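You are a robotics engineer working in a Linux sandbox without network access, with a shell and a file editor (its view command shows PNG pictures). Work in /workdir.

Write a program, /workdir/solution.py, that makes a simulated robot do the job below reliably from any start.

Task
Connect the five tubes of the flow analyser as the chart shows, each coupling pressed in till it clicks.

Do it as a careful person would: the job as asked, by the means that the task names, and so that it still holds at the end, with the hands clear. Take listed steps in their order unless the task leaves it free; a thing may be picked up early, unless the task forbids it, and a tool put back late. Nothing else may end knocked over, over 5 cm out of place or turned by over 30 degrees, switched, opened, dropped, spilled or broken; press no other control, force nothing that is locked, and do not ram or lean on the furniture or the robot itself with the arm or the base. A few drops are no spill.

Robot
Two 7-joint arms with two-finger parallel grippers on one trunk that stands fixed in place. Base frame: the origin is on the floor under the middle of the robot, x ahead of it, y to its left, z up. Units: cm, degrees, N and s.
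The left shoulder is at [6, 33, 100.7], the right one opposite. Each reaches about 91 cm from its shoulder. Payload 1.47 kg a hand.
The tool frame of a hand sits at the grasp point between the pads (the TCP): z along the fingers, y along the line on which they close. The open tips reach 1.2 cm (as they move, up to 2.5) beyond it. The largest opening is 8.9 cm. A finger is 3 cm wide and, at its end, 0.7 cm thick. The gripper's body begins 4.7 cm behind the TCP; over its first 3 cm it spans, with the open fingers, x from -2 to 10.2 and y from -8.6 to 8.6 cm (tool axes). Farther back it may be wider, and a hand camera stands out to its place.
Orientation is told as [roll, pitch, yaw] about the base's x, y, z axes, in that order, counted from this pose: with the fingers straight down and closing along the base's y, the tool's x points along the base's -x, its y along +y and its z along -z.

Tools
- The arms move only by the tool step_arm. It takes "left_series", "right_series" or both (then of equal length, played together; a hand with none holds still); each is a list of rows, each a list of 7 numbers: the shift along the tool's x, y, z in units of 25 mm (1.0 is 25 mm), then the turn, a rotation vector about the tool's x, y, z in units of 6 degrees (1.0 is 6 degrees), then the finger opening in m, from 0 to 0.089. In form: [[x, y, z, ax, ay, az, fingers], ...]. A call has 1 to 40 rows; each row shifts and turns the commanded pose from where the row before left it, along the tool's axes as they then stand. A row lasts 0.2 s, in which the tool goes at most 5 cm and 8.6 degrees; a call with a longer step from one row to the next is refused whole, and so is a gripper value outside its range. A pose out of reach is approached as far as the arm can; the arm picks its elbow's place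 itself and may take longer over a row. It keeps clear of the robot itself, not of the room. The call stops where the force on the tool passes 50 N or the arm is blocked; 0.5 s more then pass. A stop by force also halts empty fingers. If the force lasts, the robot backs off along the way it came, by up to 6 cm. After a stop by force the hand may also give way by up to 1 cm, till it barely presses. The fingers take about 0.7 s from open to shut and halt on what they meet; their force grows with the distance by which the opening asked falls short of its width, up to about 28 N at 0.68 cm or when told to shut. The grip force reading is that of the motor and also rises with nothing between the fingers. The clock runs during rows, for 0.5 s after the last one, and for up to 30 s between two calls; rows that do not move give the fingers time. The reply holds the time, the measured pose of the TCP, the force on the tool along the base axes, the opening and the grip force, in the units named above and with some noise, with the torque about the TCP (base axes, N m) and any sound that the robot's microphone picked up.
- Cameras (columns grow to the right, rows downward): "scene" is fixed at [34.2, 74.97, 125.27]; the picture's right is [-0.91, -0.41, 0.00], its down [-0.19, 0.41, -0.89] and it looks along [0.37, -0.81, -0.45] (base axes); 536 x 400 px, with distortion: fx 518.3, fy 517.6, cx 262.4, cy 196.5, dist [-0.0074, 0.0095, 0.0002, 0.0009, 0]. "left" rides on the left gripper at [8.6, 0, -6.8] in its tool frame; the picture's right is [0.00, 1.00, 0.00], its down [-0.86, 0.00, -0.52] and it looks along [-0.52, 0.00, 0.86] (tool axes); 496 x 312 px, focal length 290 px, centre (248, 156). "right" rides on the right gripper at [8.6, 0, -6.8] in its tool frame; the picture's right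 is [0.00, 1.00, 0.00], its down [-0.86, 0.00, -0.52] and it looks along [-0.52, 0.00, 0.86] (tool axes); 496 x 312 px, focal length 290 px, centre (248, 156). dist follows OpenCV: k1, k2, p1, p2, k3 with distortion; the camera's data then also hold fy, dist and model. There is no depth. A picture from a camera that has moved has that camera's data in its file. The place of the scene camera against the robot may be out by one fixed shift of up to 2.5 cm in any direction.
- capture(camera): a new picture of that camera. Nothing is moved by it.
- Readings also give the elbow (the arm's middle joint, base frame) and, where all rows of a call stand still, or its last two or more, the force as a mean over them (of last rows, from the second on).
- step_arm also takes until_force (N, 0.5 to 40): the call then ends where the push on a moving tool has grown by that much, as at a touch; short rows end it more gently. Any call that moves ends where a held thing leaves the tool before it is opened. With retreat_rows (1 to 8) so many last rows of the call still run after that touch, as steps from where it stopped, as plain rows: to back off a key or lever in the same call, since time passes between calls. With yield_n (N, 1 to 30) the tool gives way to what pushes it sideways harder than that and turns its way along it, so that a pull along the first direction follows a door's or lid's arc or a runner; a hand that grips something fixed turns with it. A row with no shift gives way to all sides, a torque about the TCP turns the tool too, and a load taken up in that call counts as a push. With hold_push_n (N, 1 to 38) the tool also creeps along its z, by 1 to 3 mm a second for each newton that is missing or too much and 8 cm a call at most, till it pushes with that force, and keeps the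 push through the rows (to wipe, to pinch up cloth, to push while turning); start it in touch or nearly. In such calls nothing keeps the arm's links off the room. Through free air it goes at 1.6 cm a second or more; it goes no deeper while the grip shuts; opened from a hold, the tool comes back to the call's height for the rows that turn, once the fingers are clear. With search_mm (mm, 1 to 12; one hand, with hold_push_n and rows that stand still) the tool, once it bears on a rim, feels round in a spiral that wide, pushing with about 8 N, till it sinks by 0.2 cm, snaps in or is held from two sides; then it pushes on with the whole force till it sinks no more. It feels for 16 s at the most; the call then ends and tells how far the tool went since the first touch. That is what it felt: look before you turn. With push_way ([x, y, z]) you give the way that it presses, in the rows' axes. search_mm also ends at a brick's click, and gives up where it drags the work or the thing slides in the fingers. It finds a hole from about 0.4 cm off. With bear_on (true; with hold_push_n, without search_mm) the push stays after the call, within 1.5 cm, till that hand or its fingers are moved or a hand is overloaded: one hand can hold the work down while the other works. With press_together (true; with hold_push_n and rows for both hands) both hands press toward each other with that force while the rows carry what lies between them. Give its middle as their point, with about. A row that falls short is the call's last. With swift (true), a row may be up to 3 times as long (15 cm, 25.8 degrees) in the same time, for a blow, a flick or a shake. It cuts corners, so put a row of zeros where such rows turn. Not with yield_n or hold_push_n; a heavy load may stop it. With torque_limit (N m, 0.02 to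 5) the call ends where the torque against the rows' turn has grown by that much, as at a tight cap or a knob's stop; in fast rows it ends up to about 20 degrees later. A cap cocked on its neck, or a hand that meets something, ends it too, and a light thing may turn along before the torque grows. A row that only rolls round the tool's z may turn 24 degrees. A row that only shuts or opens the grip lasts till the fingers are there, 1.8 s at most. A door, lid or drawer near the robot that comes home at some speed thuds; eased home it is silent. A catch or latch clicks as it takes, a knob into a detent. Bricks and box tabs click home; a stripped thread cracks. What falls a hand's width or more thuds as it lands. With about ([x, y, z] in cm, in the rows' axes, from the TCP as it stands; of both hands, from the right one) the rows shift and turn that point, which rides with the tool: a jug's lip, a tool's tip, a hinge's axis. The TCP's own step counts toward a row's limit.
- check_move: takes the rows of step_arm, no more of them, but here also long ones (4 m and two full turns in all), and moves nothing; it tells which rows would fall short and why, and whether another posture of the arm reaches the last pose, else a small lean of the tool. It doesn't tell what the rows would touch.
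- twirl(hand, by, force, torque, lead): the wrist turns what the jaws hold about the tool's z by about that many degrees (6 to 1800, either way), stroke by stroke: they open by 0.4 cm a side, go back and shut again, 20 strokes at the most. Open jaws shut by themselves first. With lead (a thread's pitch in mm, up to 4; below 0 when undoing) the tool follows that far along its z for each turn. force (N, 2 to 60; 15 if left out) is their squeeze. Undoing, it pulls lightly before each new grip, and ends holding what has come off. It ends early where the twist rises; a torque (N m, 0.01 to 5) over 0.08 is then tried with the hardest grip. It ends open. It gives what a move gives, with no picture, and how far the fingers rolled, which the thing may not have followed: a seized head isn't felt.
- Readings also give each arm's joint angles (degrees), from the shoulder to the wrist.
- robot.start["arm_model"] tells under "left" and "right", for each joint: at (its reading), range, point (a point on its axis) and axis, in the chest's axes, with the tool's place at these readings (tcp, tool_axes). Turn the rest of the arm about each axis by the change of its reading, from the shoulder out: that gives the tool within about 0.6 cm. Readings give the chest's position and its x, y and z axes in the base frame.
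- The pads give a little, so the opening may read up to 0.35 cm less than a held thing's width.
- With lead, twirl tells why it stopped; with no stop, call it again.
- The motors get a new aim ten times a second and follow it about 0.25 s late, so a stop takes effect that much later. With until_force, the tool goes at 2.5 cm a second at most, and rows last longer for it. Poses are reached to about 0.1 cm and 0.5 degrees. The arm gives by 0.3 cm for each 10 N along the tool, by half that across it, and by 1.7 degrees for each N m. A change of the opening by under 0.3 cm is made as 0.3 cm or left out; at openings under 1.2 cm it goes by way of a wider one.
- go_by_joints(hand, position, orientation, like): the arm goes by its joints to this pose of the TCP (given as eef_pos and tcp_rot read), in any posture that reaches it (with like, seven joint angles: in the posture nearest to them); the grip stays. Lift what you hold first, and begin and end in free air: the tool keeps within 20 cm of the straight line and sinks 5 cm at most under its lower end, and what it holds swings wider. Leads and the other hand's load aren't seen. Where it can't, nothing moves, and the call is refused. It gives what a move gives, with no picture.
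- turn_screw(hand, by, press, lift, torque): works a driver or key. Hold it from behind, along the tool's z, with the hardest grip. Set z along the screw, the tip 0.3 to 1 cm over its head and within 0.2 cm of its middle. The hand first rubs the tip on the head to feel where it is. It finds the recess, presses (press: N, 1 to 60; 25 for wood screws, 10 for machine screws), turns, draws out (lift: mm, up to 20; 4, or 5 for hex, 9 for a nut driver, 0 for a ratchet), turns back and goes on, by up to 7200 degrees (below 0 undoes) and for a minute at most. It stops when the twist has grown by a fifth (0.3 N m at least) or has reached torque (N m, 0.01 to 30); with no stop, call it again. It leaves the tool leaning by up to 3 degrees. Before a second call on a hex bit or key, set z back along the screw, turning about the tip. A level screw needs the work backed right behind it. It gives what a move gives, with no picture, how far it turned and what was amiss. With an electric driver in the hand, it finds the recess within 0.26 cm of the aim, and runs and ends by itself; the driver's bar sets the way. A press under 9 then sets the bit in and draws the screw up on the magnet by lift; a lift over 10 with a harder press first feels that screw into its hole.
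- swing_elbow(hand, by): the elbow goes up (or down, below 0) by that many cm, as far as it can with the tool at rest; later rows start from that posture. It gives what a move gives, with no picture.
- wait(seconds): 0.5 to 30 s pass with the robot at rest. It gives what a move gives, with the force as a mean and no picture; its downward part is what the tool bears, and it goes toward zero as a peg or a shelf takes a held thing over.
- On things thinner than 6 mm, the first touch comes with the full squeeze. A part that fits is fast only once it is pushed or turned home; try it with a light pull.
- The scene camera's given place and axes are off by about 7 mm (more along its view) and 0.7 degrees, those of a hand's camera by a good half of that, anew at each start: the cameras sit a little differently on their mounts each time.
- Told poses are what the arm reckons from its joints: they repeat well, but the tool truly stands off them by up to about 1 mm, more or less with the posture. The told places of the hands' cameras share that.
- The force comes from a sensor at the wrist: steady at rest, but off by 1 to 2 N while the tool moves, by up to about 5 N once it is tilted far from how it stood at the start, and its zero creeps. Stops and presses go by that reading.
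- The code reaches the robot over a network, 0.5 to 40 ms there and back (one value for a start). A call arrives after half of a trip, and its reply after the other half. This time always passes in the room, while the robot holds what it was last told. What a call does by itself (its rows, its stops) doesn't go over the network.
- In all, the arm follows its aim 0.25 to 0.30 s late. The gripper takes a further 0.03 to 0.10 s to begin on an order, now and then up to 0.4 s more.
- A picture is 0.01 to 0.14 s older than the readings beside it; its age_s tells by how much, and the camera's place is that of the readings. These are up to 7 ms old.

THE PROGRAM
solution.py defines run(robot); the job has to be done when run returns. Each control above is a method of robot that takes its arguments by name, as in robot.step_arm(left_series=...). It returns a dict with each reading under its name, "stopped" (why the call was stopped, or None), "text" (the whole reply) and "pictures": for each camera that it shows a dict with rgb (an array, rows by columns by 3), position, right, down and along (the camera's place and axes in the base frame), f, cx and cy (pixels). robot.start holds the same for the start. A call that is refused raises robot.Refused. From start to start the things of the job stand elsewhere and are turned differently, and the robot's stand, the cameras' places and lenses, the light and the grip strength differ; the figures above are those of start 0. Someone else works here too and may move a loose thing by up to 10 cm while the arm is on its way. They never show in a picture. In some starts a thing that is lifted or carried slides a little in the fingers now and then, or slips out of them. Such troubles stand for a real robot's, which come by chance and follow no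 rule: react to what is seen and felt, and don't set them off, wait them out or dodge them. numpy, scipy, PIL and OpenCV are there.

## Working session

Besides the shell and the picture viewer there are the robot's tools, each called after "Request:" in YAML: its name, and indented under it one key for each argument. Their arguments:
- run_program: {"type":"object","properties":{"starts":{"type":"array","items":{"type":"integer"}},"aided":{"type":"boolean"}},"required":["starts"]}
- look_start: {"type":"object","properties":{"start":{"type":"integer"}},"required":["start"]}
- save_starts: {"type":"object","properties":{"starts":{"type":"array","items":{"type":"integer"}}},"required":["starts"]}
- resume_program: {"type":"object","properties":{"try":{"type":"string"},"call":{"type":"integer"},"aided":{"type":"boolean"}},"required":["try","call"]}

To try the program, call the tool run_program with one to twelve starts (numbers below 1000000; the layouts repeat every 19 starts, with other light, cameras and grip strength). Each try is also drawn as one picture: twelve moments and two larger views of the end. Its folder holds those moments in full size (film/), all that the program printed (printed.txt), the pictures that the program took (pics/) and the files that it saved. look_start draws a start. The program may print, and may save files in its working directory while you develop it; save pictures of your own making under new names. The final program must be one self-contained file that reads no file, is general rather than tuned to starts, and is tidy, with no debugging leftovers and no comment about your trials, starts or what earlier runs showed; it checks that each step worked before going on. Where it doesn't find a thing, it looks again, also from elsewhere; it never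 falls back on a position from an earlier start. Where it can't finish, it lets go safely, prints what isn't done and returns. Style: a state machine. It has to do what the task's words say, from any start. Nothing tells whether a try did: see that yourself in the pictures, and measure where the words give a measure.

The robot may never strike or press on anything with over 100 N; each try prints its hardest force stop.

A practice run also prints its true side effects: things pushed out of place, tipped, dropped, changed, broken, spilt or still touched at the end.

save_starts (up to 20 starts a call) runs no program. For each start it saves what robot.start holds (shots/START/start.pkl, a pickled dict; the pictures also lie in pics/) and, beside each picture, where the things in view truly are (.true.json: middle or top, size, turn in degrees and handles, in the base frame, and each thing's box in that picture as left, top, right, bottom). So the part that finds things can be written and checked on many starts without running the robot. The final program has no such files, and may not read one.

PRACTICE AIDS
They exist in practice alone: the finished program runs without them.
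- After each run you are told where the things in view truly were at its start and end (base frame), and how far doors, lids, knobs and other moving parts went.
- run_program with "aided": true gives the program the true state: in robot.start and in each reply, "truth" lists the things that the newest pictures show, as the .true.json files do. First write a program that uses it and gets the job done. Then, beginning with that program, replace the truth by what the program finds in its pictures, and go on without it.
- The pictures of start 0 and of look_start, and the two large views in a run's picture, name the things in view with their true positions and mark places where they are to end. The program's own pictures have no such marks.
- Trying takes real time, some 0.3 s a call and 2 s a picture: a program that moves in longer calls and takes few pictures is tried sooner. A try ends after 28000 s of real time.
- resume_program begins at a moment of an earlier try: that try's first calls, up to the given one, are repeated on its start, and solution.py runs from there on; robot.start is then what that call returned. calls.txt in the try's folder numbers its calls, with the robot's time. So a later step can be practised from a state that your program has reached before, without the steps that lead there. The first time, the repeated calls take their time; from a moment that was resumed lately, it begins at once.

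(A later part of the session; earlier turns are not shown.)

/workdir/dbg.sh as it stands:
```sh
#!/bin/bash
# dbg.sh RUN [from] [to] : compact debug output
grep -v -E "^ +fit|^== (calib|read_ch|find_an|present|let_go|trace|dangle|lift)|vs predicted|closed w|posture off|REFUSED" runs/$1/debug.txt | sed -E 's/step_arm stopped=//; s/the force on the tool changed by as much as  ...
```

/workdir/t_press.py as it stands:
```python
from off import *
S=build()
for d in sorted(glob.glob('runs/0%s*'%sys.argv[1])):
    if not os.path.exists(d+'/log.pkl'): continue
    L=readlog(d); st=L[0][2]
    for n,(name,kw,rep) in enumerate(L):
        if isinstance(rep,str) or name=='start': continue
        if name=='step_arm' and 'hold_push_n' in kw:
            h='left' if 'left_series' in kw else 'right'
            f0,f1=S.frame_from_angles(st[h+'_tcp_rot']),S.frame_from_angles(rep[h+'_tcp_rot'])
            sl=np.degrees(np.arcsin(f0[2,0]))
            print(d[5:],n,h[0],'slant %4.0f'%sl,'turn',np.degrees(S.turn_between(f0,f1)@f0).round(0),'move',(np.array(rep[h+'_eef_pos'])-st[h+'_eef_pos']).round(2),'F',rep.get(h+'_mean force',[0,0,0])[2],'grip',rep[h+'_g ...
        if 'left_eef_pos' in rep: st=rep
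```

```bash
cd /workdir; ./dbg.sh 027_start115; cat runs/027_start115/printed.txt | tail -5
```

```text
survey [17] t22 | seated []
pinch [42] t49 | pinch yellow left at [15.7 30.8 -1.8] cost 3.7 from_end 12.4 tilt 29
screen [52] t86 | convey left [-1. 0. 46.] True [-1.2 0.2 46.1] w 0.2 | traced 73
inspect [67] t117 | at [2.2 4.0 18.1] p0.3 s0.8 L12.4 v4 | traced 72 | P8.0 r146
inspect [78] t144 | at [0.0 0.5 22.4] p0.1 s0.9 L12.4 v4 | traced 66
take [86] t153
try_again [95] t175
inspect [97] t180 | at [0.0 0.4 22.4] p0.1 s0.9 L17.6 v4 | traced 101
take [105] t191 | port 5 right s -26+ 
hand_over [113] t204 | escort 1.3
inspect [118] t225 | at [4.0 11.3 17.1] p-0.9 s0.3 L31.4 v4 | traced 60
take [127] t236 | port 2 left s 25+ 
carry [136] t250 | approach 4.4 | escort 0.2
plug [137] t264 | slid 0.1 | [141] snap | port 2 left s 25+ way -60
leave [141] t271
carry [145] t282 | approach 3.5
plug [146] t285 | slid 0.6 | [150] snap | port 5 right s -24+ way -60
leave [150] t293
survey [153] t302 | seated [2, 5]
pinch [172] t322 | pinch green right at [5.3 -24.8 -1.0] cost 3.6 from_end 18.4 tilt 0
screen [183] t355 | convey right [-1. -21. 46.] True [-1.4 -21.1 45.9] w 0.3 | traced 26
inspect [196] t387 | at [-1.5 -5.8 19.2] p0.5 s0.6 L11.6 v4 | traced 33 | P8.6 r175
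inspect [208] t415 | at [3.1 -4.2 16.6] p0.5 s0.6 L11.6 v4 | traced 108 | P5.5 r17
inspect [218] t436 | at [3.7 0.3 20.0] p0.5 s0.6 L11.6 v4 | traced 39
take [228] t450 | port 7 left s 31- 
hand_over [236] t464
inspect [241] t479 | at [0.5 -2.0 14.0] p0.7 s0.6 L31.4 v4 | traced 53 | P8.0 r23
inspect [252] t502 | at [1.6 4.2 18.8] p0.7 s0.6 L31.4 v4 | traced 6
take [259] t508 | port 8 right s 43- 
carry [270] t527 | approach 3.9 | escort 0.0
plug [271] t542 | slid 0.0 | [275] snap | port 8 right s 43- way -142
leave [275] t550
carry [280] t563 | approach 2.8
plug [281] t566 | slid 0.1 | [285] snap | port 7 left s 31- way 173
leave [285] t574
survey [288] t583 | seated [2, 5, 7, 8]
pinch [308] t604 | pinch orange right at [3.9 -32.7 -4.7] cost 0.8 from_end 5.5 tilt 0
inspect [321] t646 | at [0.3 -9.6 29.6] p-0.1 s0.6 L5.5 v4 | traced 36 | P6.9 r-75
inspect [334] t674 | at [6.5 -2.8 34.7] p-0.1 s0.4 L5.5 v4 | traced 71
take [351] t699 | port 9 left s 20- 
hand_over [360] t714
inspect [365] t728 | at [-2.0 -7.6 17.6] p0.7 s0.6 L31.4 v3 | traced 32 | P6.8 r-7
take [380] t744 | port 10 right s 37- 
carry [390] t763 | approach inf
ease [390] t763
carry [394] t772 | approach 2.3 | escort 2.3
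plug [395] t787 | slid 0.0 | [399] snap | port 10 right s 37- way -66
leave [399] t795
carry [404] t807 | approach 4.1
plug [405] t811 | slid 0.1 | [409] snap | port 9 left s 20- way 105
leave [409] t819
survey [412] t828 | seated [2, 5, 7, 8, 9, 10]
pinch [432] t852 | pinch red left at [8.2 27.5 -0.6] cost 2.0 from_end 9.7 tilt 14
screen [442] t883 | [443] t893 heard=thud  | convey left [-1. 21. 46.] True [-1.0 21.1 46.0] w 0.3 | traced 74
inspect [455] t911 | at [-2.9 5.2 23.8] p0.4 s0.8 L9.7 v4 | traced 85
take [466] t930 | port 4 right s 3+ 
hand_over [477] t950 | escort 6.0
inspect [482] t971 | at [-1.5 3.5 18.3] p-0.9 s0.4 L31.4 v4 | traced 46
take [492] t987 | port 1 left s 37+ 
carry [501] t1001 | approach 1.0 | escort 0.2
plug [502] t1017 | slid 0.0 | [506] snap | port 1 left s 37+ way 22
leave [506] t1025
carry [510] t1035 | approach 2.7
plug [511] t1038 | slid 0.1 | [515] snap | port 4 right s 3+ way 15
leave [515] t1046
survey [518] t1055 | seated [1, 2, 4, 5, 7, 8, 9, 10]
pinch [537] t1076 | pinch blue left at [7.2 30.4 -3.9] cost 5.4 from_end 0.0 tilt 14
inspect [548] t1116 | at [-9.0 -2.3 11.4] p-0.8 s0.3 L30.0 v4 | traced 50
take [557] t1128 | port 6 right s 31+ 
hand_over [565] t1141 | escort 0.1
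inspect [570] t1167 | at [-7.3 10.1 13.1] p0.3 s0.9 L31.4 v4 | traced 64 | P6.5 r-71
inspect [581] t1192 | at [-1.0 3.1 17.1] p0.3 s0.9 L31.4 v3 | traced 27
take [586] t1196 | port 3 left s 32- 
carry [595] t1212 | approach 2.9 | escort 0.2
plug [596] t1229 | slid 0.0 | CLEAR | [603] snap | port 3 left s 32- way 82
leave [603] t1245
carry [607] t1258 | approach 2.6
plug [608] t1262 | slid 0.2 | [612] snap | port 6 right s 31+ way 90
leave [612] t1270
survey [615] t1278 | seated [1, 2, 3, 4, 5, 6, 7, 8, 9, 10]
finish [634] t1300 |All five tubes are connected.seated 10 setbacks 0 t 1306
```

View /workdir/runs/027_start115/film.png

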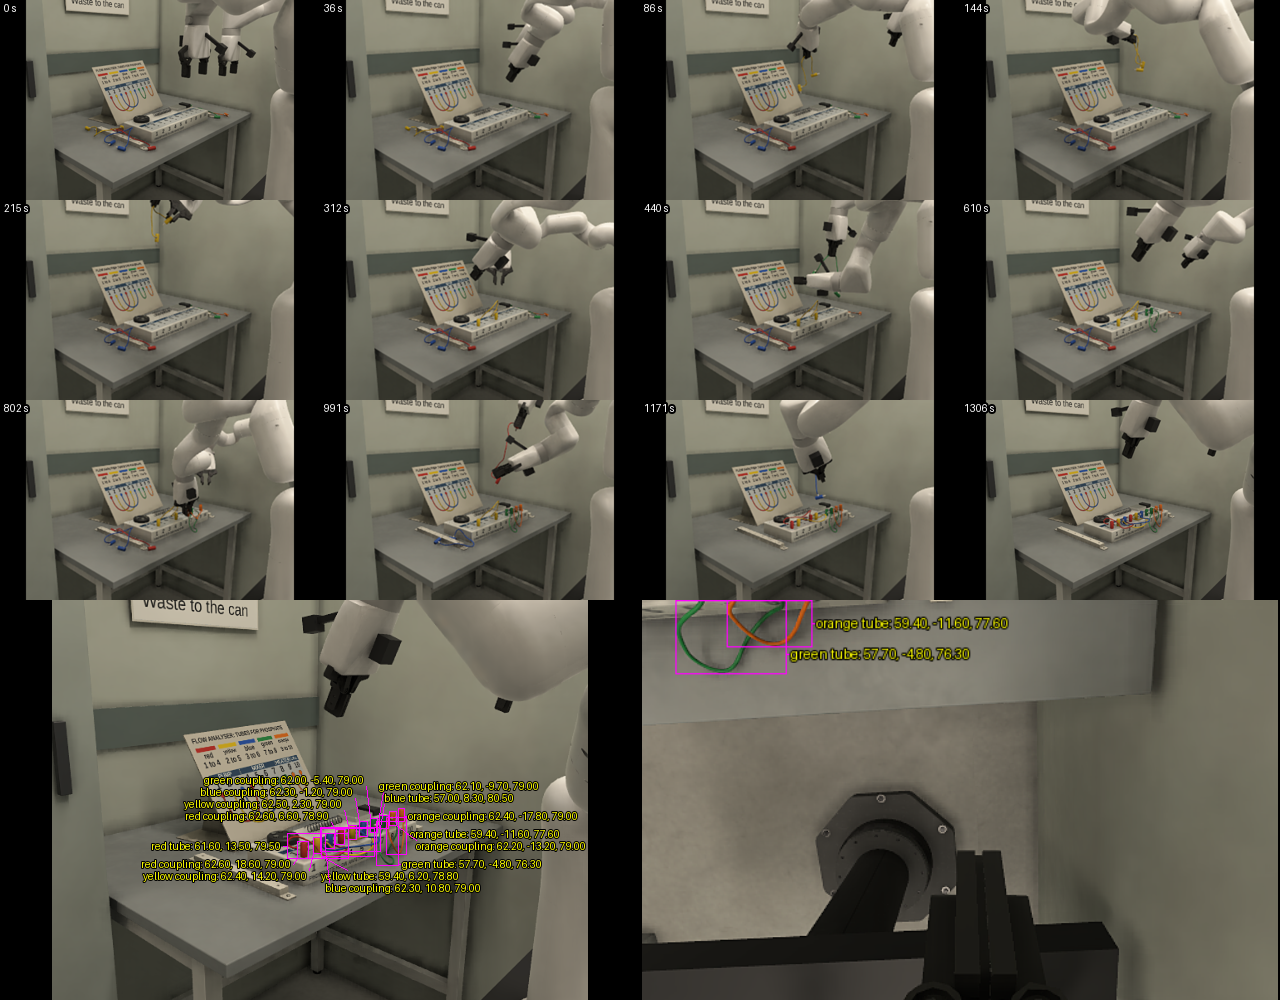

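```bash
cd /workdir; ./dbg.sh 027_start117 | cut -c1-170; echo; ./dbg.sh 027_start119 | cut -c1-170; grep "== finish" runs/027_*/debug.txt
```

```text
survey [17] t23 | seated []
pinch [41] t47 | pinch red left at [14.8 17.2 -0.0] cost 3.7 from_end 7.6 tilt 17
screen [52] t80 | convey left [-1. 21. 46.] True [-1.0 20.7 46.0] w 0.2 | traced 67
inspect [65] t110 | at [0.0 9.8 24.5] p-0.0 s0.4 L7.6 v4 | traced 80 | P7.3 r-49
inspect [76] t131 | at [3.6 -6.0 26.5] p0.1 s0.6 L7.6 v3 | traced 56 | P7.1 r-128
inspect [87] t146 | at [0.5 16.2 23.5] p-0.2 s0.2 L7.6 v3 | traced 40 | presentation inf
change_ends [92] t150
inspect [92] t150 | at [-3.9 17.6 13.8] p0.8 s0.3 L22.4 v4 | traced 68 | P11.1 r23
inspect [100] t166 | at [-1.0 9.4 22.7] p0.8 s0.5 L22.4 v3 | traced 32 | P8.7 r41
inspect [106] t176 | at [-2.9 17.5 18.2] p0.8 s0.4 L22.4 v3 | traced 52
take [112] t182 | port 4 right s 55- 
hand_over [120] t196 | escort 0.1
inspect [125] t216 | at [1.0 13.4 18.9] p-0.5 s0.5 L31.4 v4 | traced 61
take [140] t233 | port 1 left s 14- 
carry [149] t248 | approach 2.3 | escort 1.8
plug [150] t265 | slid 0.0 | [154] snap | port 1 left s 14- way 38
leave [154] t273
carry [158] t284 | approach 5.6
plug [159] t290 | slid 0.1 | [163] snap | port 4 right s 55- way -142
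leave [163] t298
survey [167] t308 | seated [1, 4]
pinch [185] t329 | pinch yellow left at [19.4 15.5 -3.9] cost 7.5 from_end 11.0 tilt 17
inspect [197] t371 | at [1.2 -0.1 23.3] p-0.3 s-0.8 L11.0 v4 | traced 60
take [205] t383 | port 5 right s -3+ 
hand_over [214] t400
inspect [219] t414 | at [7.5 2.6 21.0] p-1. s-0. L31.4 v4 | traced 36 | P3.3 r-37
inspect [229] t434 | at [-1.5 16.1 16.7] p-1. s0.0 L31.4 v4 | traced 8
take [239] t448 | port 2 left s -26- 
carry [249] t466 | approach 1.3 | escort 7.0 | escort 5.7 | escort 6.6 | escort 3.5 | escort 2.1
plug [250] t484 | slid 0.2 | [254] snap | port 2 left s -26- way 76
leave [254] t495
carry [259] t507 | approach 1.3
plug [260] t515 | slid 0.1 | [264] snap | port 5 right s -3+ way 7
leave [264] t523
survey [267] t531 | seated [1, 2, 4, 5]
pinch [287] t555 | pinch orange right at [19.2 -30.6 -1.5 ] cost 2.5 from_end 6.6 tilt 17
inspect [298] t594 | at [3.6 -3.5 24.7] p0.5 s0.6 L6.6 v4 | traced 81 | P6.7 r-3
inspect [310] t615 | at [4.1 8.7 31.7] p0.2 s0.7 L6.6 v4 | traced 39 | P5.7 r77
inspect [322] t642 | at [0.8 -9.1 25.5 ] p-0.4 s0.8 L6.6 v3 | traced 60 | P4.8 r126
inspect [329] t659 | at [5.7 -3.2 31.5 ] p0.7 s0.7 L6.6 v3 | traced 49 | P10.0 r-260
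change_ends [335] t665
inspect [335] t665 | at [3.1 -12.4 19.3] p-0.3 s0.8 L23.4 v4 | traced 42 | P6.1 r-12
take [344] t681 | port 9 left s 31+ 
hand_over [352] t694 | escort 5.1
inspect [357] t718 | at [0.9 3.6 15.6] p-0.1 s0.9 L31.4 v4 | traced 56 | P5.3 r-45
inspect [369] t741 | at [4.3 -10.5 14.8] p-0.1 s0.9 L31.4 v3 | traced 34
take [374] t746 | port 10 right s 26- 
carry [382] t760 | approach 1.4 | escort inf | escort inf | escort 5.8 | escort 21.1 | escort 6.4 | escort 2.4
plug [383] t782 | slid 0.1 | [387] snap | port 10 right s 26- way -157
leave [387] t789
carry [391] t800 | approach 1.2
plug [392] t804 | slid 0.1 | [396] snap | port 9 left s 31+ way -45
leave [396] t812
survey [399] t820 | seated [1, 2, 4, 5, 9, 10]
pinch [419] t844 | pinch green right at [-10.1 -14.0 -3.5] cost 0.3 from_end 5.5 tilt 0
inspect [430] t883 | at [2.5 -8.6 28.5] p0.7 s0.5 L5.5 v4 | traced 83 | P5.1 r-41
inspect [442] t906 | at [-2.0 -4.4 37.8] p0.4 s0.8 L5.5 v4 | traced 83
take [449] t912 | port 7 left s 37- 
hand_over [457] t928
inspect [461] t943 | at [5.6 -8.3 10.8] p-0.5 s0.8 L31.4 v4 | traced 25 | P6.5 r-65
inspect [471] t965 | at [0.3 15.7 11.7 ] p-0.5 s0.8 L31.4 v4 | traced 40
take [482] t980 | port 8 right s 3+ 
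carry [491] t998 | approach 0.0 | escort 6.8 | escort 5.7 | escort 6.0 | escort 7.0 | escort 6.8 | escort 21.2 | escort 20.8
plug [492] t1019 | slid 0.1 | [496] snap | port 8 right s 3+ way 15
leave [496] t1027
carry [500] t1038 | approach 4.7
plug [501] t1044 | slid 0.0 | [505] snap | port 7 left s 37- way 143
leave [505] t1053
survey [508] t1061 | seated [1, 2, 4, 5, 7, 8, 9, 10]
pinch [526] t1080 | pinch blue left at [7.3 30.0 -3.5] cost 2.0 from_end 5.3 tilt 17
inspect [538] t1120 | at [-3.9 1.1 31.5] p0.2 s0.7 L5.3 v4 | traced 20
take [552] t1138 | port 6 right s 9- 
hand_over [563] t1158
inspect [567] t1174 | at [5.6 2.3 21.9] p0.9 s0.3 L31.4 v4 | traced 56 | P12.0 r20
take [576] t1186 | port 3 left s 43- 
carry [587] t1206 | approach 3.5 | escort 1.5
plug [589] t1221 | slid 0.0 | [593] snap | port 3 left s 43- way -172
leave [593] t1229
carry [599] t1242 | approach 1.1
plug [601] t1254 | slid 0.2 | [605] snap | port 6 right s 9- way -7
leave [605] t1262
survey [608] t1270 | seated [1, 2, 3, 4, 5, 6, 7, 8, 9, 10]
finish [626] t1292 |All five tubes are connected.


survey [17] t25 | seated []
pinch [41] t51 | pinch green right at [0.0 -8.8 1.1] cost 1.7 from_end 7.6 tilt 0
inspect [52] t88 | at [-1.6 -3.2 33.0] p0.3 s0.4 L7.6 v4 | traced 75 | P6.3 r209
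inspect [62] t117 | at [5.6 7.5 36.4] p-0.2 s0.4 L7.6 v4 | traced 48
take [70] t128 | port 7 left s 37- 
hand_over [78] t141
inspect [82] t153 | at [0.1 -8.2 14.7] p0.4 s0.8 L31.4 v4 | traced 74 | P13.4 r122
inspect [93] t175 | at [-1.3 5.2 9.7] p0.3 s0.8 L31.4 v4 | traced 34
take [104] t190 | port 8 right s -20+ 
carry [112] t202 | approach 2.4 | escort 0.2
plug [113] t218 | slid 0.0 | [117] went: [-0.3, 0.1, -0.5] | slid 0.1 | CLEAR | [125] snap | port 8 right s -24+ way -15
leave [125] t252
carry [129] t261 | approach 4.3
plug [130] t267 | slid 0.0 | [134] snap | port 7 left s 37- way 158
leave [134] t275
survey [137] t283 | seated [7, 8]
pinch [155] t302 | pinch blue left at [0.8 40.7 -4.6] cost 1.1 from_end 5.6 tilt 0
screen [166] t340 | convey left [-1. 21. 46.] True [-0.7 21.1 45.7] w 0.3 | traced 57
inspect [181] t367 | at [-1.0 2.0 32.2] p0.8 s0.5 L5.6 v4 | traced 97 | P5.0 r-46
inspect [189] t382 | at [7.3 8.7 43.6] p0.9 s0.3 L5.6 v3 | traced 17 | P3.7 r-169
inspect [195] t396 | at [-0.9 8.6 24.2] p-0.1 s0.9 L5.6 v3 | traced 41 | P4.9 r96
inspect [201] t407 | at [5.2 8.6 24.1] p0.3 s0.9 L5.6 v3 | traced 15 | P4.8 r32
change_ends [209] t419
inspect [209] t419 | at [-0.8 2.8 12.5] p-0.4 s0.4 L24.4 v4 | traced 74 | P4.7 r132
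inspect [221] t453 | at [-3.5 12.8 12.1] p-0.4 s0.3 L24.4 v3 | traced 50
take [226] t458 | port 6 right s -20+ 
hand_over [235] t474 | escort 0.2
inspect [240] t500 | at [-0.8 14.5 12.1] p-0.6 s0.7 L31.4 v4 | traced 51
take [249] t512 | port 3 left s 3- 
carry [258] t527 | approach 0.3 | escort 0.5
plug [259] t544 | slid 0.0 | [263] snap | port 3 left s 3- way -7
leave [263] t555
carry [267] t568 | approach 2.4
plug [268] t572 | slid 0.0 | [272] snap | port 6 right s -20+ way -37
leave [272] t580
survey [275] t587 | seated [3, 6, 7, 8]
pinch [293] t607 | pinch orange right at [6.7 -37.2 -4.5] cost 1.0 from_end 6.6 tilt 0
inspect [305] t648 | at [-0.7 -10.1 36.2] p-0.2 s0.9 L6.6 v4 | traced 98 | P4.9 r5
take [312] t654 | port 9 left s 37+ 
hand_over [323] t676
inspect [327] t690 | at [-4.9 -4.3 9.9] p-0.7 s0.6 L31.4 v4 | traced 85
take [337] t704 | port 10 right s 9+ 
carry [346] t721 | approach 0.4 | escort inf | escort inf | escort inf | escort inf | escort inf | escort inf | escort inf
ease [346] t721
carry [348] t733 | approach 0.5 | escort 5.7 | escort 4.3 | escort 4.4 | escort 6.0 | escort 4.9 | escort 7.2 | escort inf
plug [349] t751 | slid 0.1 | [353] snap | port 10 right s 9+ way 15
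leave [353] t759
carry [357] t769 | approach 5.2
plug [358] t775 | slid 0.0 | [362] snap | port 9 left s 37+ way -82
leave [362] t783
survey [365] t791 | seated [3, 6, 7, 8, 9, 10]
pinch [383] t812 | pinch yellow left at [8.3 33.2 -3.7] cost 1.5 from_end 4.6 tilt 9
screen [393] t846 | convey left [-1. 21. 46.] True [-0.9 20.9 45.9] w 0.2 | traced 40
inspect [406] t881 | at [-1.1 0.9 32.4] p-0.2 s0.9 L4.6 v4 | traced 34
take [415] t894 | port 5 right s 14- 
hand_over [424] t910
inspect [428] t925 | at [6.3 5.9 13.2] p-0.8 s0.3 L31.4 v4 | traced 43 | P2.4 r-36
inspect [438] t946 | at [-0.3 7.0 13.7] p-0.8 s0.2 L31.4 v3 | traced 31
take [444] t950 | port 2 left s -3+ 
carry [453] t964 | approach 1.2 | escort 17.6 | escort 5.9 | escort 16.0 | escort 0.9
plug [454] t986 | slid 0.1 | [458] snap | port 2 left s -3+ way -53
leave [458] t994
carry [462] t1005 | approach 1.0
plug [464] t1016 | slid 0.0 | CLEAR | [471] snap | port 5 right s 14- way -15
leave [471] t1032
survey [474] t1040 | seated [2, 3, 5, 6, 7, 8, 9, 10]
pinch [492] t1060 | pinch red left at [10.6 31.2 -4.0] cost 2.2 from_end 10.6 tilt 32
inspect [504] t1100 | at [-1.5 4.9 18.3] p0.0 s0.9 L10.6 v4 | traced 114 | P11.6 r-75
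inspect [518] t1128 | at [0.7 7.8 18.1] p0.0 s0.9 L10.6 v4 | traced 134 | P15.7 r132
change_ends [528] t1144
inspect [528] t1144 | at [3.5 -1.9 9.5] p-0.6 s0.7 L19.4 v4 | traced 83 | P4.3 r32
inspect [537] t1168 | at [-0.4 11.3 13.5] p-0.6 s0.7 L19.4 v3 | traced 49
take [542] t1171 | port 4 right s 32+ 
hand_over [551] t1184 | escort 1.7
inspect [556] t1210 | at [-0.8 13.9 14.8] p-0.4 s0.9 L31.4 v4 | traced 54 | P4.9 r-80
inspect [571] t1240 | at [-3.1 3.0 13.1] p-0.5 s0.8 L31.4 v3 | traced 24
take [577] t1245 | port 1 left s -9+ 
carry [586] t1262 | approach 1.8 | escort 15.6 | escort 14.4 | escort 15.4 | escort 5.1 | escort 15.0 | escort 0.1
plug [587] t1284 | slid 0.0 | [591] snap | port 1 left s -9+ way -165
leave [591] t1292
carry [595] t1305 | approach 2.8
plug [596] t1313 | slid 0.0 | [600] snap | port 4 right s 32+ way 30
leave [600] t1321
survey [603] t1329 | seated [1, 2, 3, 4, 5, 6, 7, 8, 9, 10]
finish [621] t1349 |All five tubes are connected.
runs/027_start115/debug.txt:== finish [634] t1300 real4492
runs/027_start117/debug.txt:== finish [626] t1292 real4599
runs/027_start119/debug.txt:== finish [621] t1349 real4477
```

```bash
cd /workdir; python3 t_press.py 27 2>&1 | tail -40
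```

```text
027_start115 141 l slant   25 turn [-1. -0. -0.] move [ 0.06 -0.02 -1.1 ] F 13.17 grip 27.7 dt 3.7 SNAP search  it sank and bears again,
027_start115 150 r slant  -24 turn [-1. -2. -0.] move [ 0.13 -0.15 -1.62] F 12.85 grip 27.9 dt 4.7 SNAP search  it sank and bears again,
027_start115 275 r slant   43 turn [1. 1. 1.] move [ 0.   -0.06 -1.09] F 11.96 grip 27.4 dt 3.7 SNAP search  it sank and bears again,
027_start115 285 l slant   32 turn [ 1. -1. -0.] move [ 0.01 -0.03 -1.08] F 11.95 grip 28.1 dt 3.9 SNAP search  it sank and bears again,
027_start115 399 r slant   37 turn [ 1.  1. -1.] move [ 0.09 -0.05 -1.19] F 11.33 grip 28.0 dt 3.8 SNAP search  it sank and bears again,
027_start115 409 l slant   20 turn [-1. -1. -0.] move [ 0.05 -0.05 -0.99] F 12.35 grip 28.3 dt 3.7 SNAP search  it sank and bears again,
027_start115 506 l slant   37 turn [-0.  1. -0.] move [-0.06  0.02 -1.5 ] F 12.46 grip 27.4 dt 3.5 SNAP search  it sank and bears again,
027_start115 515 r slant    3 turn [-0. -0. -0.] move [ 0.06  0.   -1.44] F 13.66 grip 27.7 dt 3.9 SNAP search  it sank and bears again,
027_start115 603 l slant   32 turn [-1.  0. -0.] move [ 0.06  0.   -1.11] F 12.9 grip 27.9 dt 3.8 SNAP search  it sank and bears again,
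027_start115 612 r slant   31 turn [ 0.  0. -0.] move [-0.03  0.11 -1.18] F 11.64 grip 28.1 dt 4.1 SNAP search  it sank and bears again,
027_start117 154 l slant   14 turn [-1.  1.  0.] move [ 0.08 -0.01 -1.56] F 13.96 grip 28.2 dt 3.8 SNAP search  it sank and bears again,
027_start117 163 r slant   55 turn [ 0.  2. -1.] move [-0.04 -0.06 -1.15] F 12.06 grip 28.0 dt 3.8 SNAP search  it sank and bears again,
027_start117 254 l slant  -26 turn [-0. -1. -1.] move [-0.16 -0.44 -1.33] F 9.47 grip 27.1 dt 6.5 SNAP search  it sank and bears again,
027_start117 264 r slant   -3 turn [-0. -1. -0.] move [ 0.07  0.01 -1.08] F 12.27 grip 27.9 dt 3.8 SNAP search  it sank and bears again,
027_start117 387 r slant   26 turn [-0.  0. -0.] move [-0.12  0.   -1.12] F 12.86 grip 28.0 dt 3.4 SNAP search  it sank and bears again,
027_start117 396 l slant   31 turn [ 0.  0. -0.] move [-0.02 -0.03 -1.09] F 13.01 grip 27.8 dt 3.6 SNAP search  it sank and bears again,
027_start117 496 r slant    3 turn [-0. -0.  0.] move [ 0.09  0.05 -1.2 ] F 13.11 grip 28.0 dt 3.5 SNAP search  it sank and bears again,
027_start117 505 l slant   37 turn [-0.  1. -0.] move [-0.07  0.07 -1.01] F 12.84 grip 26.8 dt 4.1 SNAP search  it sank and bears again,
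027_start117 593 l slant   43 turn [ 1.  1. -0.] move [-0.01 -0.02 -1.07] F 12.18 grip 27.5 dt 3.9 SNAP search  it sank and bears again,
027_start117 605 r slant    9 turn [ 1.  1. -0.] move [ 0.02  0.04 -1.34] F 14.45 grip 28.0 dt 4.1 SNAP search  it sank and bears again,
027_start119 117 r slant  -20 turn [-1. -0.  0.] move [-0.39  0.15 -0.57] F 8.3 grip 27.9 dt 7.1 None search  it sank and bears again,
027_start119 125 r slant  -24 turn [-0. -1.  0.] move [-0.23  0.18 -1.35] F 11.11 grip 28.1 dt 8.0 SNAP search  it sank and bears again,
027_start119 134 l slant   37 turn [0. 0. 0.] move [ 0.    0.02 -1.03] F 13.24 grip 28.3 dt 3.6 SNAP search  it sank and bears again,
027_start119 263 l slant    3 turn [-0. -2. -1.] move [-0.45 -0.08 -1.69] F 11.76 grip 27.4 dt 7.2 SNAP search  it sank and bears again,
027_start119 272 r slant  -20 turn [-1. -1. -0.] move [ 0.1   0.05 -1.09] F 12.21 grip 28.2 dt 3.7 SNAP search  it sank and bears again,
027_start119 353 r slant    8 turn [-0. -1. -0.] move [ 0.08  0.05 -1.55] F 14.86 grip 28.0 dt 4.3 SNAP search  it sank and bears again,
027_start119 362 l slant   37 turn [0. 2. 0.] move [-0.01  0.05 -1.12] F 12.8 grip 28.4 dt 4.0 SNAP search  it sank and bears again,
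027_start119 458 l slant   -3 turn [-0. -1.  0.] move [ 0.01  0.06 -1.39] F 16.31 grip 28.0 dt 3.9 SNAP search  it sank and bears again,
027_start119 471 r slant   14 turn [1. 1. 0.] move [-0.09  0.   -1.17] F 13.02 grip 27.6 dt 3.8 SNAP search  it sank and bears again,
027_start119 591 l slant   -9 turn [-0.  1. -0.] move [ 0.   -0.02 -1.32] F 15.14 grip 28.1 dt 4.2 SNAP search  it sank and bears again,
027_start119 600 r slant   32 turn [-0. -0.  0.] move [ 0.02  0.02 -1.04] F 13.86 grip 27.5 dt 3.9 SNAP search  it sank and bears again,
```

```bash
cd /workdir; cat src/00_head.py src/10_math.py src/20_arm.py
```

```text
"""Connects the five tubes of the flow analyser as its chart shows.

One hand pinches a tube and lifts it, so that its couplings hang free. The other hand takes
each coupling by its top end, sets it over its port and presses it in till it clicks.
Lengths are in cm and angles in radians, unless a name says otherwise.
"""
import itertools

import cv2
import numpy as np
from scipy import ndimage, sparse
from scipy.optimize import least_squares
from scipy.sparse.csgraph import connected_components, dijkstra, minimum_spanning_tree
from scipy.spatial import cKDTree
from scipy.spatial.transform import Rotation

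HANDS = ("left", "right")
OTHER = {"left": "right", "right": "left"}
SIDE = {"left": 1.0, "right": -1.0}
COLOURS = ("red", "orange", "yellow", "green", "blue")
X, Y, UP = np.eye(3)

# The analyser, measured from the middle of its row of ports (back, left, up).
PORT_PITCH = 4.0
PORTS = np.array([[0.0, (4.5 - k) * PORT_PITCH, 0.0] for k in range(10)])
TABLE_LEVEL, TABLE_EDGE = -5.0, -13.5
FIXTURES = {
    "table": ((TABLE_EDGE - 2, -50, -80), (70, 50, TABLE_LEVEL)),
    "wall": ((-100, -200, -80), (100, -51, 150)),
    "cabinet": ((0, 52, -80), (100, 200, 150)),
    "case": ((-2.75, -20.8, -6), (14.0, 20.8, 0)),
    "pump": ((6.5, 10.5, -1), (13.5, 17.5, 1.8)),
    "coil": ((8.8, -6.5, -1), (11.5, 6.5, 2.3)),
    "heater and cell": ((7.0, -19.9, -1), (13.0, -8.4, 2.6)),
    "left rail": ((-3.0, 25.2, -6), (24.3, 27.7, -2.9)),
    "right rail": ((-1.0, -27.7, -6), (16.8, -25.2, -2.9)),
    "feet": ((4.5, -23.3, -6), (6.9, 23.3, -4.5)),
    "left rail's feet": ((-5.0, 25.2, -6), (26.3, 27.7, -4.5)),
    "right rail's feet": ((-3.0, -27.7, -6), (19.0, -25.2, -4.5)),
}
GROUNDS = ["table", "case", "left rail", "right rail"]

# The chart, measured from the middle of its row of dots (into the board, left, up its slope).
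CHART_PITCH, CHART_LEAN = 3.78, np.radians(30)
CHART_BOARD = (0, -21.2, -14.6), (12, 21.2, 16)

# A coupling, measured from the middle of its body, and its tube.
BODY_HALF, BODY_RADIUS, TIP_OFFSET = 1.5, 0.75, 2.75
SPIGOT_OFFSET, SPIGOT_REACH = 0.15, 1.35
TUBE_LENGTH, TUBE_RADIUS = 30.0, 0.19
SEATED_DEPTH = 1.15

# The hand, in its tool frame.
FINGER_TIP = 2.47
CAMERA_AT = np.array([8.65, 0.0, -6.78])
CAMERA_AXES = np.array([[0.0, -0.856, -0.517], [1.0, 0.0, 0.0], [0.0, -0.517, 0.856]])
FINGERS_DOWN = np.diag([-1.0, 1.0, -1.0])


class Setback(Exception):
    """A step didn't work out, and the job has to take stock."""


# ---------------------------------------------------------------- geometry

def norm(v):
    return np.linalg.norm(v, axis=-1)


def unit(v):
    v = np.asarray(v, float)
    return v / (norm(v)[..., None] + 1e-12)


def rotation(vector):
    return Rotation.from_rotvec(np.array(vector, float)).as_matrix()


def about(axis, angle):
    return rotation(np.multiply.outer(angle, axis))


def tipping(a, b):
    """The least rotation that takes the direction a to the direction b."""
    normal = np.cross(a, b)
    return rotation(unit(normal) * np.arctan2(norm(normal), (a * b).sum(-1))[..., None])


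def apply(frame, v):
    return np.einsum("...ij,...j->...i", frame, v)


def turn_between(a, b):
    """The rotation vector, in base axes, that takes the frame a to the frame b."""
    return Rotation.from_matrix(b @ np.swapaxes(a, -1, -2)).as_rotvec()


def heading(angle):
    return np.stack([np.cos(angle), np.sin(angle), np.zeros_like(angle)], axis=-1)


def bearing(v):
    return np.arctan2(v[..., 1], v[..., 0])


def wrap(angle):
    return (angle + np.pi) % (2 * np.pi) - np.pi


def frame_from(z, x):
    """The frame with this z axis whose x axis is as near to x as can be."""
    z = unit(z)
    x = unit(x - (x * z).sum(-1, keepdims=True) * z)
    z = np.broadcast_to(z, x.shape)
    return np.stack([x, np.cross(z, x), z], axis=-1)


def frame_from_angles(degrees):
    return Rotation.from_euler("xyz", degrees, degrees=True).as_matrix() @ FINGERS_DOWN


def angles_from_frame(frame):
    m = frame @ FINGERS_DOWN
    roll = np.arctan2(m[2, 1], m[2, 2])
    m = m @ rotation([-roll, 0, 0])
    return np.degrees([roll, np.arctan2(-m[2, 0], m[2, 2]), np.arctan2(-m[0, 1], m[1, 1])])


def camera_pose(eye, target, top):
    """The tool pose whose camera looks from eye at target, with top upward in the picture."""
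    axes = frame_from(np.asarray(target) - eye, -np.asarray(top, float))
    camera = np.stack([-axes[..., 1], axes[..., 0], axes[..., 2]], axis=-1)
    frame = camera @ unit(CAMERA_AXES).T
    return eye - frame @ CAMERA_AT, frame


def seen_from(poses, points):
    """The points in the frame of each pose."""
    return (points - poses[0][:, None]) @ poses[1]


def pick(poses, index):
    return poses[0][index], poses[1][index]


def backed(pose, distance):
    """The pose this far back along its z."""
    return pose[0] - distance * pose[1][..., 2], pose[1]


def tipped_down(pose, most):
    """The pose, turned about its origin till its z is at most this far from straight down."""
    fingers = pose[1][..., 2]
    excess = np.maximum(0, np.arccos(np.clip(-fingers[..., 2], -1, 1)) - most)
    return pose[0], rotation(unit(np.cross(UP, fingers)) * excess[..., None]) @ pose[1]


def between(start, goal, share, roll=0.0):
    """The pose at this share of the straight way from start to goal, with this roll about its z on the way."""
    turn = turn_between(start[1], goal[1] @ about(UP, -roll))
    return start[0] + share * (goal[0] - start[0]), rotation(share * turn) @ start[1] @ about(UP, share * roll)


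def segment_distance(points, a, b):
    share = np.clip((points - a) @ (b - a) / ((b - a) @ (b - a) + 1e-9), 0, 1)
    return norm(points - a - share[..., None] * (b - a))


# ---------------------------------------------------------------- the arms and the room

def hand_balls(opening):
    """Balls (x, y, z, radius in the tool frame) that fill a hand with this opening."""
    pad, knuckle = opening / 2, 3.9 + 0.45 * opening
    balls = [(9.2, 0, -8.3, 1.9), (6.4, 0, -10.3, 1.3), (-4.0, 0, -10.2, 2.4),
             (0, 0, -16, 4.0), (0, 0, -20, 4.0), (0, 0, -25.5, 4.4)]
    for s in (-1, 1):
        balls += [(0, s * 2.8, -7.3, 2.7), (0, s * 1.8, -12, 3.8), (0, s * knuckle, -4.5, 1.4),
                  (0, s * (pad + knuckle + 0.7) / 2, -2.9, 1.4)]
        for x in (-1, 1):
            balls += [(1.2 * x, s * (pad + 0.33), FINGER_TIP - 0.33, 0.33),
                      (0.9 * x, s * (pad + 0.65), 0.7, 0.65), (0.9 * x, s * (pad + 0.7), -0.9, 0.7)]
    return np.array(balls, float)


def finger_gap(points, opening):
    """How far points, given in the tool frame, lie outside the fingers and the space between them."""
    x, y, z = np.moveaxis(points, -1, 0)
    outer = opening / 2 + np.interp(z, [-4.5, -2, 1.3, 1.4], [4.5, 2.4, 1.3, 0.65])
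    return np.max([np.abs(x) - np.interp(z, [-4.7, -4], [3.7, 1.5]), np.abs(y) - outer, z - FINGER_TIP], axis=0)


def string_of_balls(a, b, radius):
    return np.insert(np.linspace(a, b, 2 + int(norm(b - a) / 2)), 3, radius, axis=1)


def place_balls(balls, pos, frame):
    return pos[..., None, :] + balls[:, :3] @ np.swapaxes(frame, -1, -2)


class Arm:
    """Kinematics and bulk of one arm, for many postures at a time."""

    LINK_RADII = np.array([6.0, 5.5, 5.5, 5.2, 5.2, 5.0, 5.0, 5.0, 5.0, 4.5, 4.5, 4.8])

    def __init__(self, model, chest, chest_axes):
        base = np.array(chest_axes, float).T
        self.at = np.radians(model["at"])
        self.low, self.high = np.radians(model["range"]).T
        self.point = np.array(model["point"]) @ base.T + chest
        self.axis = unit(np.array(model["axis"]) @ base.T)
        self.skew = np.array([np.cross(np.eye(3), a) for a in self.axis])
        self.tcp = base @ model["tcp"] + chest
        self.frame = Rotation.from_matrix(base @ np.array(model["tool_axes"]).T).as_matrix()
        self.shoulder = self.point[0]
        self.mirror = np.sign(self.axis[0, 2])
        self.roll_sense = np.sign(self.axis[6] @ self.frame[:, 2])

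    def forward(self, q):
        """Tool positions, tool frames, and a point and the direction of each joint's axis."""
        turn, shift = np.eye(3), np.zeros(3)
        points, axes = np.empty((2, *q.shape, 3))
        sin, cos = np.sin(q - self.at)[..., None, None], np.cos(q - self.at)[..., None, None]
        for i, skew in enumerate(self.skew):
            points[..., i, :], axes[..., i, :] = turn @ self.point[i] + shift, turn @ self.axis[i]
            turn = turn @ (np.eye(3) + sin[..., i, :, :] * skew + (1 - cos[..., i, :, :]) * (skew @ skew))
            shift = points[..., i, :] - turn @ self.point[i]
        return turn @ self.tcp + shift, turn @ self.frame, points, axes

    def inverse(self, pos, frame, q, steps, swivel=None):
        """Postures near q that reach the poses, and which of them do. The third joint is drawn to swivel."""
        for k in range(steps + 1):
            at, turned, points, axes = self.forward(q)
            error = np.hstack([pos - at, 20 * turn_between(turned, frame)])
            size = norm(error)
            if k == steps:
                return q, size < 0.2
            columns = np.concatenate([np.cross(axes, at[:, None] - points), 20 * axes], axis=2)
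            jacobian = columns.transpose(0, 2, 1)
            drift = np.zeros_like(q)
            if swivel is not None and k < steps - 5:
                drift[:, 2] = 0.3 * (swivel - q[:, 2])
            wanted = error[..., None] - jacobian @ drift[..., None]
            damped = jacobian @ columns + (0.1 + size)[:, None, None] * np.eye(6)
            change = drift + (columns @ np.linalg.solve(damped, wanted))[..., 0]
            change *= np.minimum(1, 0.4 / (np.abs(change).max(axis=1, keepdims=True) + 1e-9))
            q = np.clip(q + change, self.low, self.high)

    def postures(self, pos, frame, swivels=(-55, -25, 0, 30)):
        """Elbow-up postures that reach the poses, and for each the index of its pose."""
        index = np.repeat(np.arange(len(pos)), len(swivels))
        swivel = np.tile(np.radians(swivels), len(pos))
        pos, frame = pos[index], frame[index]
        q = np.tile(np.radians([0.0, 20, 0, 100, 0, 60, 0]), (len(pos), 1))
        q[:, 0] = bearing(pos - 25 * frame[:, :, 2] - self.shoulder) * self.mirror - 0.7 * swivel
        q[:, 2] = swivel
        _, turned, _, axes = self.forward(q)
        x = (tipping(frame[:, :, 2], turned[:, :, 2]) @ frame)[:, :, 0]
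        q[:, 6] = np.arctan2((np.cross(turned[:, :, 0], x) * axes[:, 6]).sum(1), (turned[:, :, 0] * x).sum(1))
        q, reached = self.inverse(pos, frame, np.clip(q, self.low, self.high), 32, swivel)
        return q[reached], index[reached]

    def follow(self, q, goal, count, roll=0.0):
        """The postures that straight moves from the postures q to the goals pass through, and which moves are made."""
        start, way, made = self.forward(q)[:2], [], np.ones(len(q), bool)
        for share in np.arange(1, count + 1) / count:
            after, reached = self.inverse(*between(start, goal, share, roll), q, 4)
            made &= reached & (np.abs(after - q).max(axis=1) < 0.8)
            q = after
            way.append(q)
        return np.stack(way, axis=1), made

    def rolls_to(self, q, frames):
        """The rolls about the tool's z that lead from the postures q to these frames within the last joint's range."""
        now = self.forward(q)[1]
        x = (tipping(now[:, :, 2], frames[..., 2]) @ now)[:, :, 0]
        twist = np.arctan2(-(x * frames[..., 1]).sum(-1), (x * frames[..., 0]).sum(-1))
        return self.roll_sense * (wrap(q[:, 6] + self.roll_sense * twist) - q[:, 6])

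    @staticmethod
    def plain(q):
        """Whether each posture is one that a move by the joints is sure to end in: no bent-back wrist, no folded elbow."""
        return (q[..., 5] > np.radians(-15)) & (q[..., 3] < np.radians(146))

    def plainer(self, q):
        """For each posture, the first plain one that the arm comes to as it tips its fingers down."""
        way, _ = self.follow(q, tipped_down(self.forward(q)[:2], 0.3), 6)
        way = np.concatenate([q[:, None], way], axis=1)
        steady = np.cumsum(np.abs(np.diff(way, axis=1, prepend=way[:, :1])).max(axis=2) > 0.8, axis=1) == 0
        return way[np.arange(len(q)), (self.plain(way) & steady).argmax(axis=1)]

    def awkwardness(self, pos, frame):
        """A rough cost for each tool pose, from where it puts the wrist and how it bends it."""
        fingers = frame[:, :, 2]
        wrist = pos - norm(self.tcp - self.point[5]) * fingers - self.shoulder
        outward = (unit(wrist * [1, 1, 0]) * fingers).sum(-1)
        cost = np.interp(norm(wrist), [28, 38, 61, 69, 71.5], [12, 0, 0, 4, 12]) + np.interp(fingers[:, 2], [-0.2, 0.3, 1], [0, 2, 8])
        across = -np.sign(self.shoulder[1]) * bearing(wrist)
        return cost + np.interp(outward - fingers[:, 2], [-0.5, 0.6], [10, 0]) + np.interp(across, [0.6, 1.2], [0, 10])

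    def strain(self, q):
        """A cost for postures that are near a joint's limit or nearly stretched."""
        room = np.minimum(q - self.low, self.high - q)
        return (np.maximum(0, 1 - room / np.radians([25, 25, 25, 75, 25, 25, 25])) ** 2).sum(-1)

    def balls(self, q, opening):
        """Centres and radii of balls that fill the arm and its hand."""
        pos, frame, points, axes = self.forward(q)
        shoulder, elbow, wrist = points[:, 0], points[:, 3], points[:, 4]
        out, upper, hinge, fore, flank = (self.mirror * s * axes[:, i] for i, s in zip(range(1, 6), (-1, 1, -1, 1, -1)))
        crook = wrist - 34.25 * fore
        links = [shoulder + 10 * upper - 8 * out, shoulder + 19 * upper, elbow, elbow + 5 * hinge, elbow + 10 * hinge,
                 (elbow + crook) / 2 + 10 * hinge + 5 * fore, crook + 10 * fore + 8 * hinge, crook + 11 * fore,
                 crook + 19 * fore, wrist - 8 * fore + 5 * flank, wrist + 8 * flank, wrist]
        hand = hand_balls(opening)
        centres = np.concatenate([np.stack(links, axis=1), place_balls(hand, pos, frame)], axis=1)
        return centres, np.concatenate([self.LINK_RADII, hand[:, 3]])


class Room:
    """The things that the arms keep clear of, as named boxes."""

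    def __init__(self):
        self.boxes = {}

    def put(self, name, low, high, origin=np.zeros(3), axes=np.eye(3)):
        low, high = np.array(low, float), np.array(high, float)
        self.boxes[name] = (origin + axes @ (low + high) / 2, axes, (high - low) / 2)

    def distances(self, points, names=None):
        """The signed distance of each point from each box, along a new last axis."""
        out = []
        for name in names or self.boxes:
            centre, axes, half = self.boxes[name]
            beyond = np.abs((points - centre) @ axes) - half
            out.append(norm(np.maximum(beyond, 0)) + np.minimum(beyond.max(axis=-1), 0))
        return np.stack(out, axis=-1)

    def hides(self, name, eye, points):
        """Whether this box stands between the eye and each point."""
        centre, axes, half = self.boxes[name]
        start, way = (eye - centre) @ axes, (points - eye) @ axes + 1e-9
        near, far = (-half - start) / way, (half - start) / way
        enters, leaves = np.minimum(near, far).max(axis=-1), np.maximum(near, far).min(axis=-1)
        return (enters < leaves) & (enters < 1) & (leaves > 0)

    def gaps(self, centres, radii, names=None):
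        return (self.distances(centres, names) - radii[:, None]).min(axis=-2)


def gap_between(balls, others):
    (a, ra), (b, rb) = balls, others
    squares = (a * a).sum(-1)[..., None] + (b * b).sum(-1)[..., None, :] - 2 * a @ np.swapaxes(b, -1, -2)
    return (np.sqrt(np.maximum(squares, 0)) - ra[:, None] - rb).min(axis=(-1, -2), initial=99)
```

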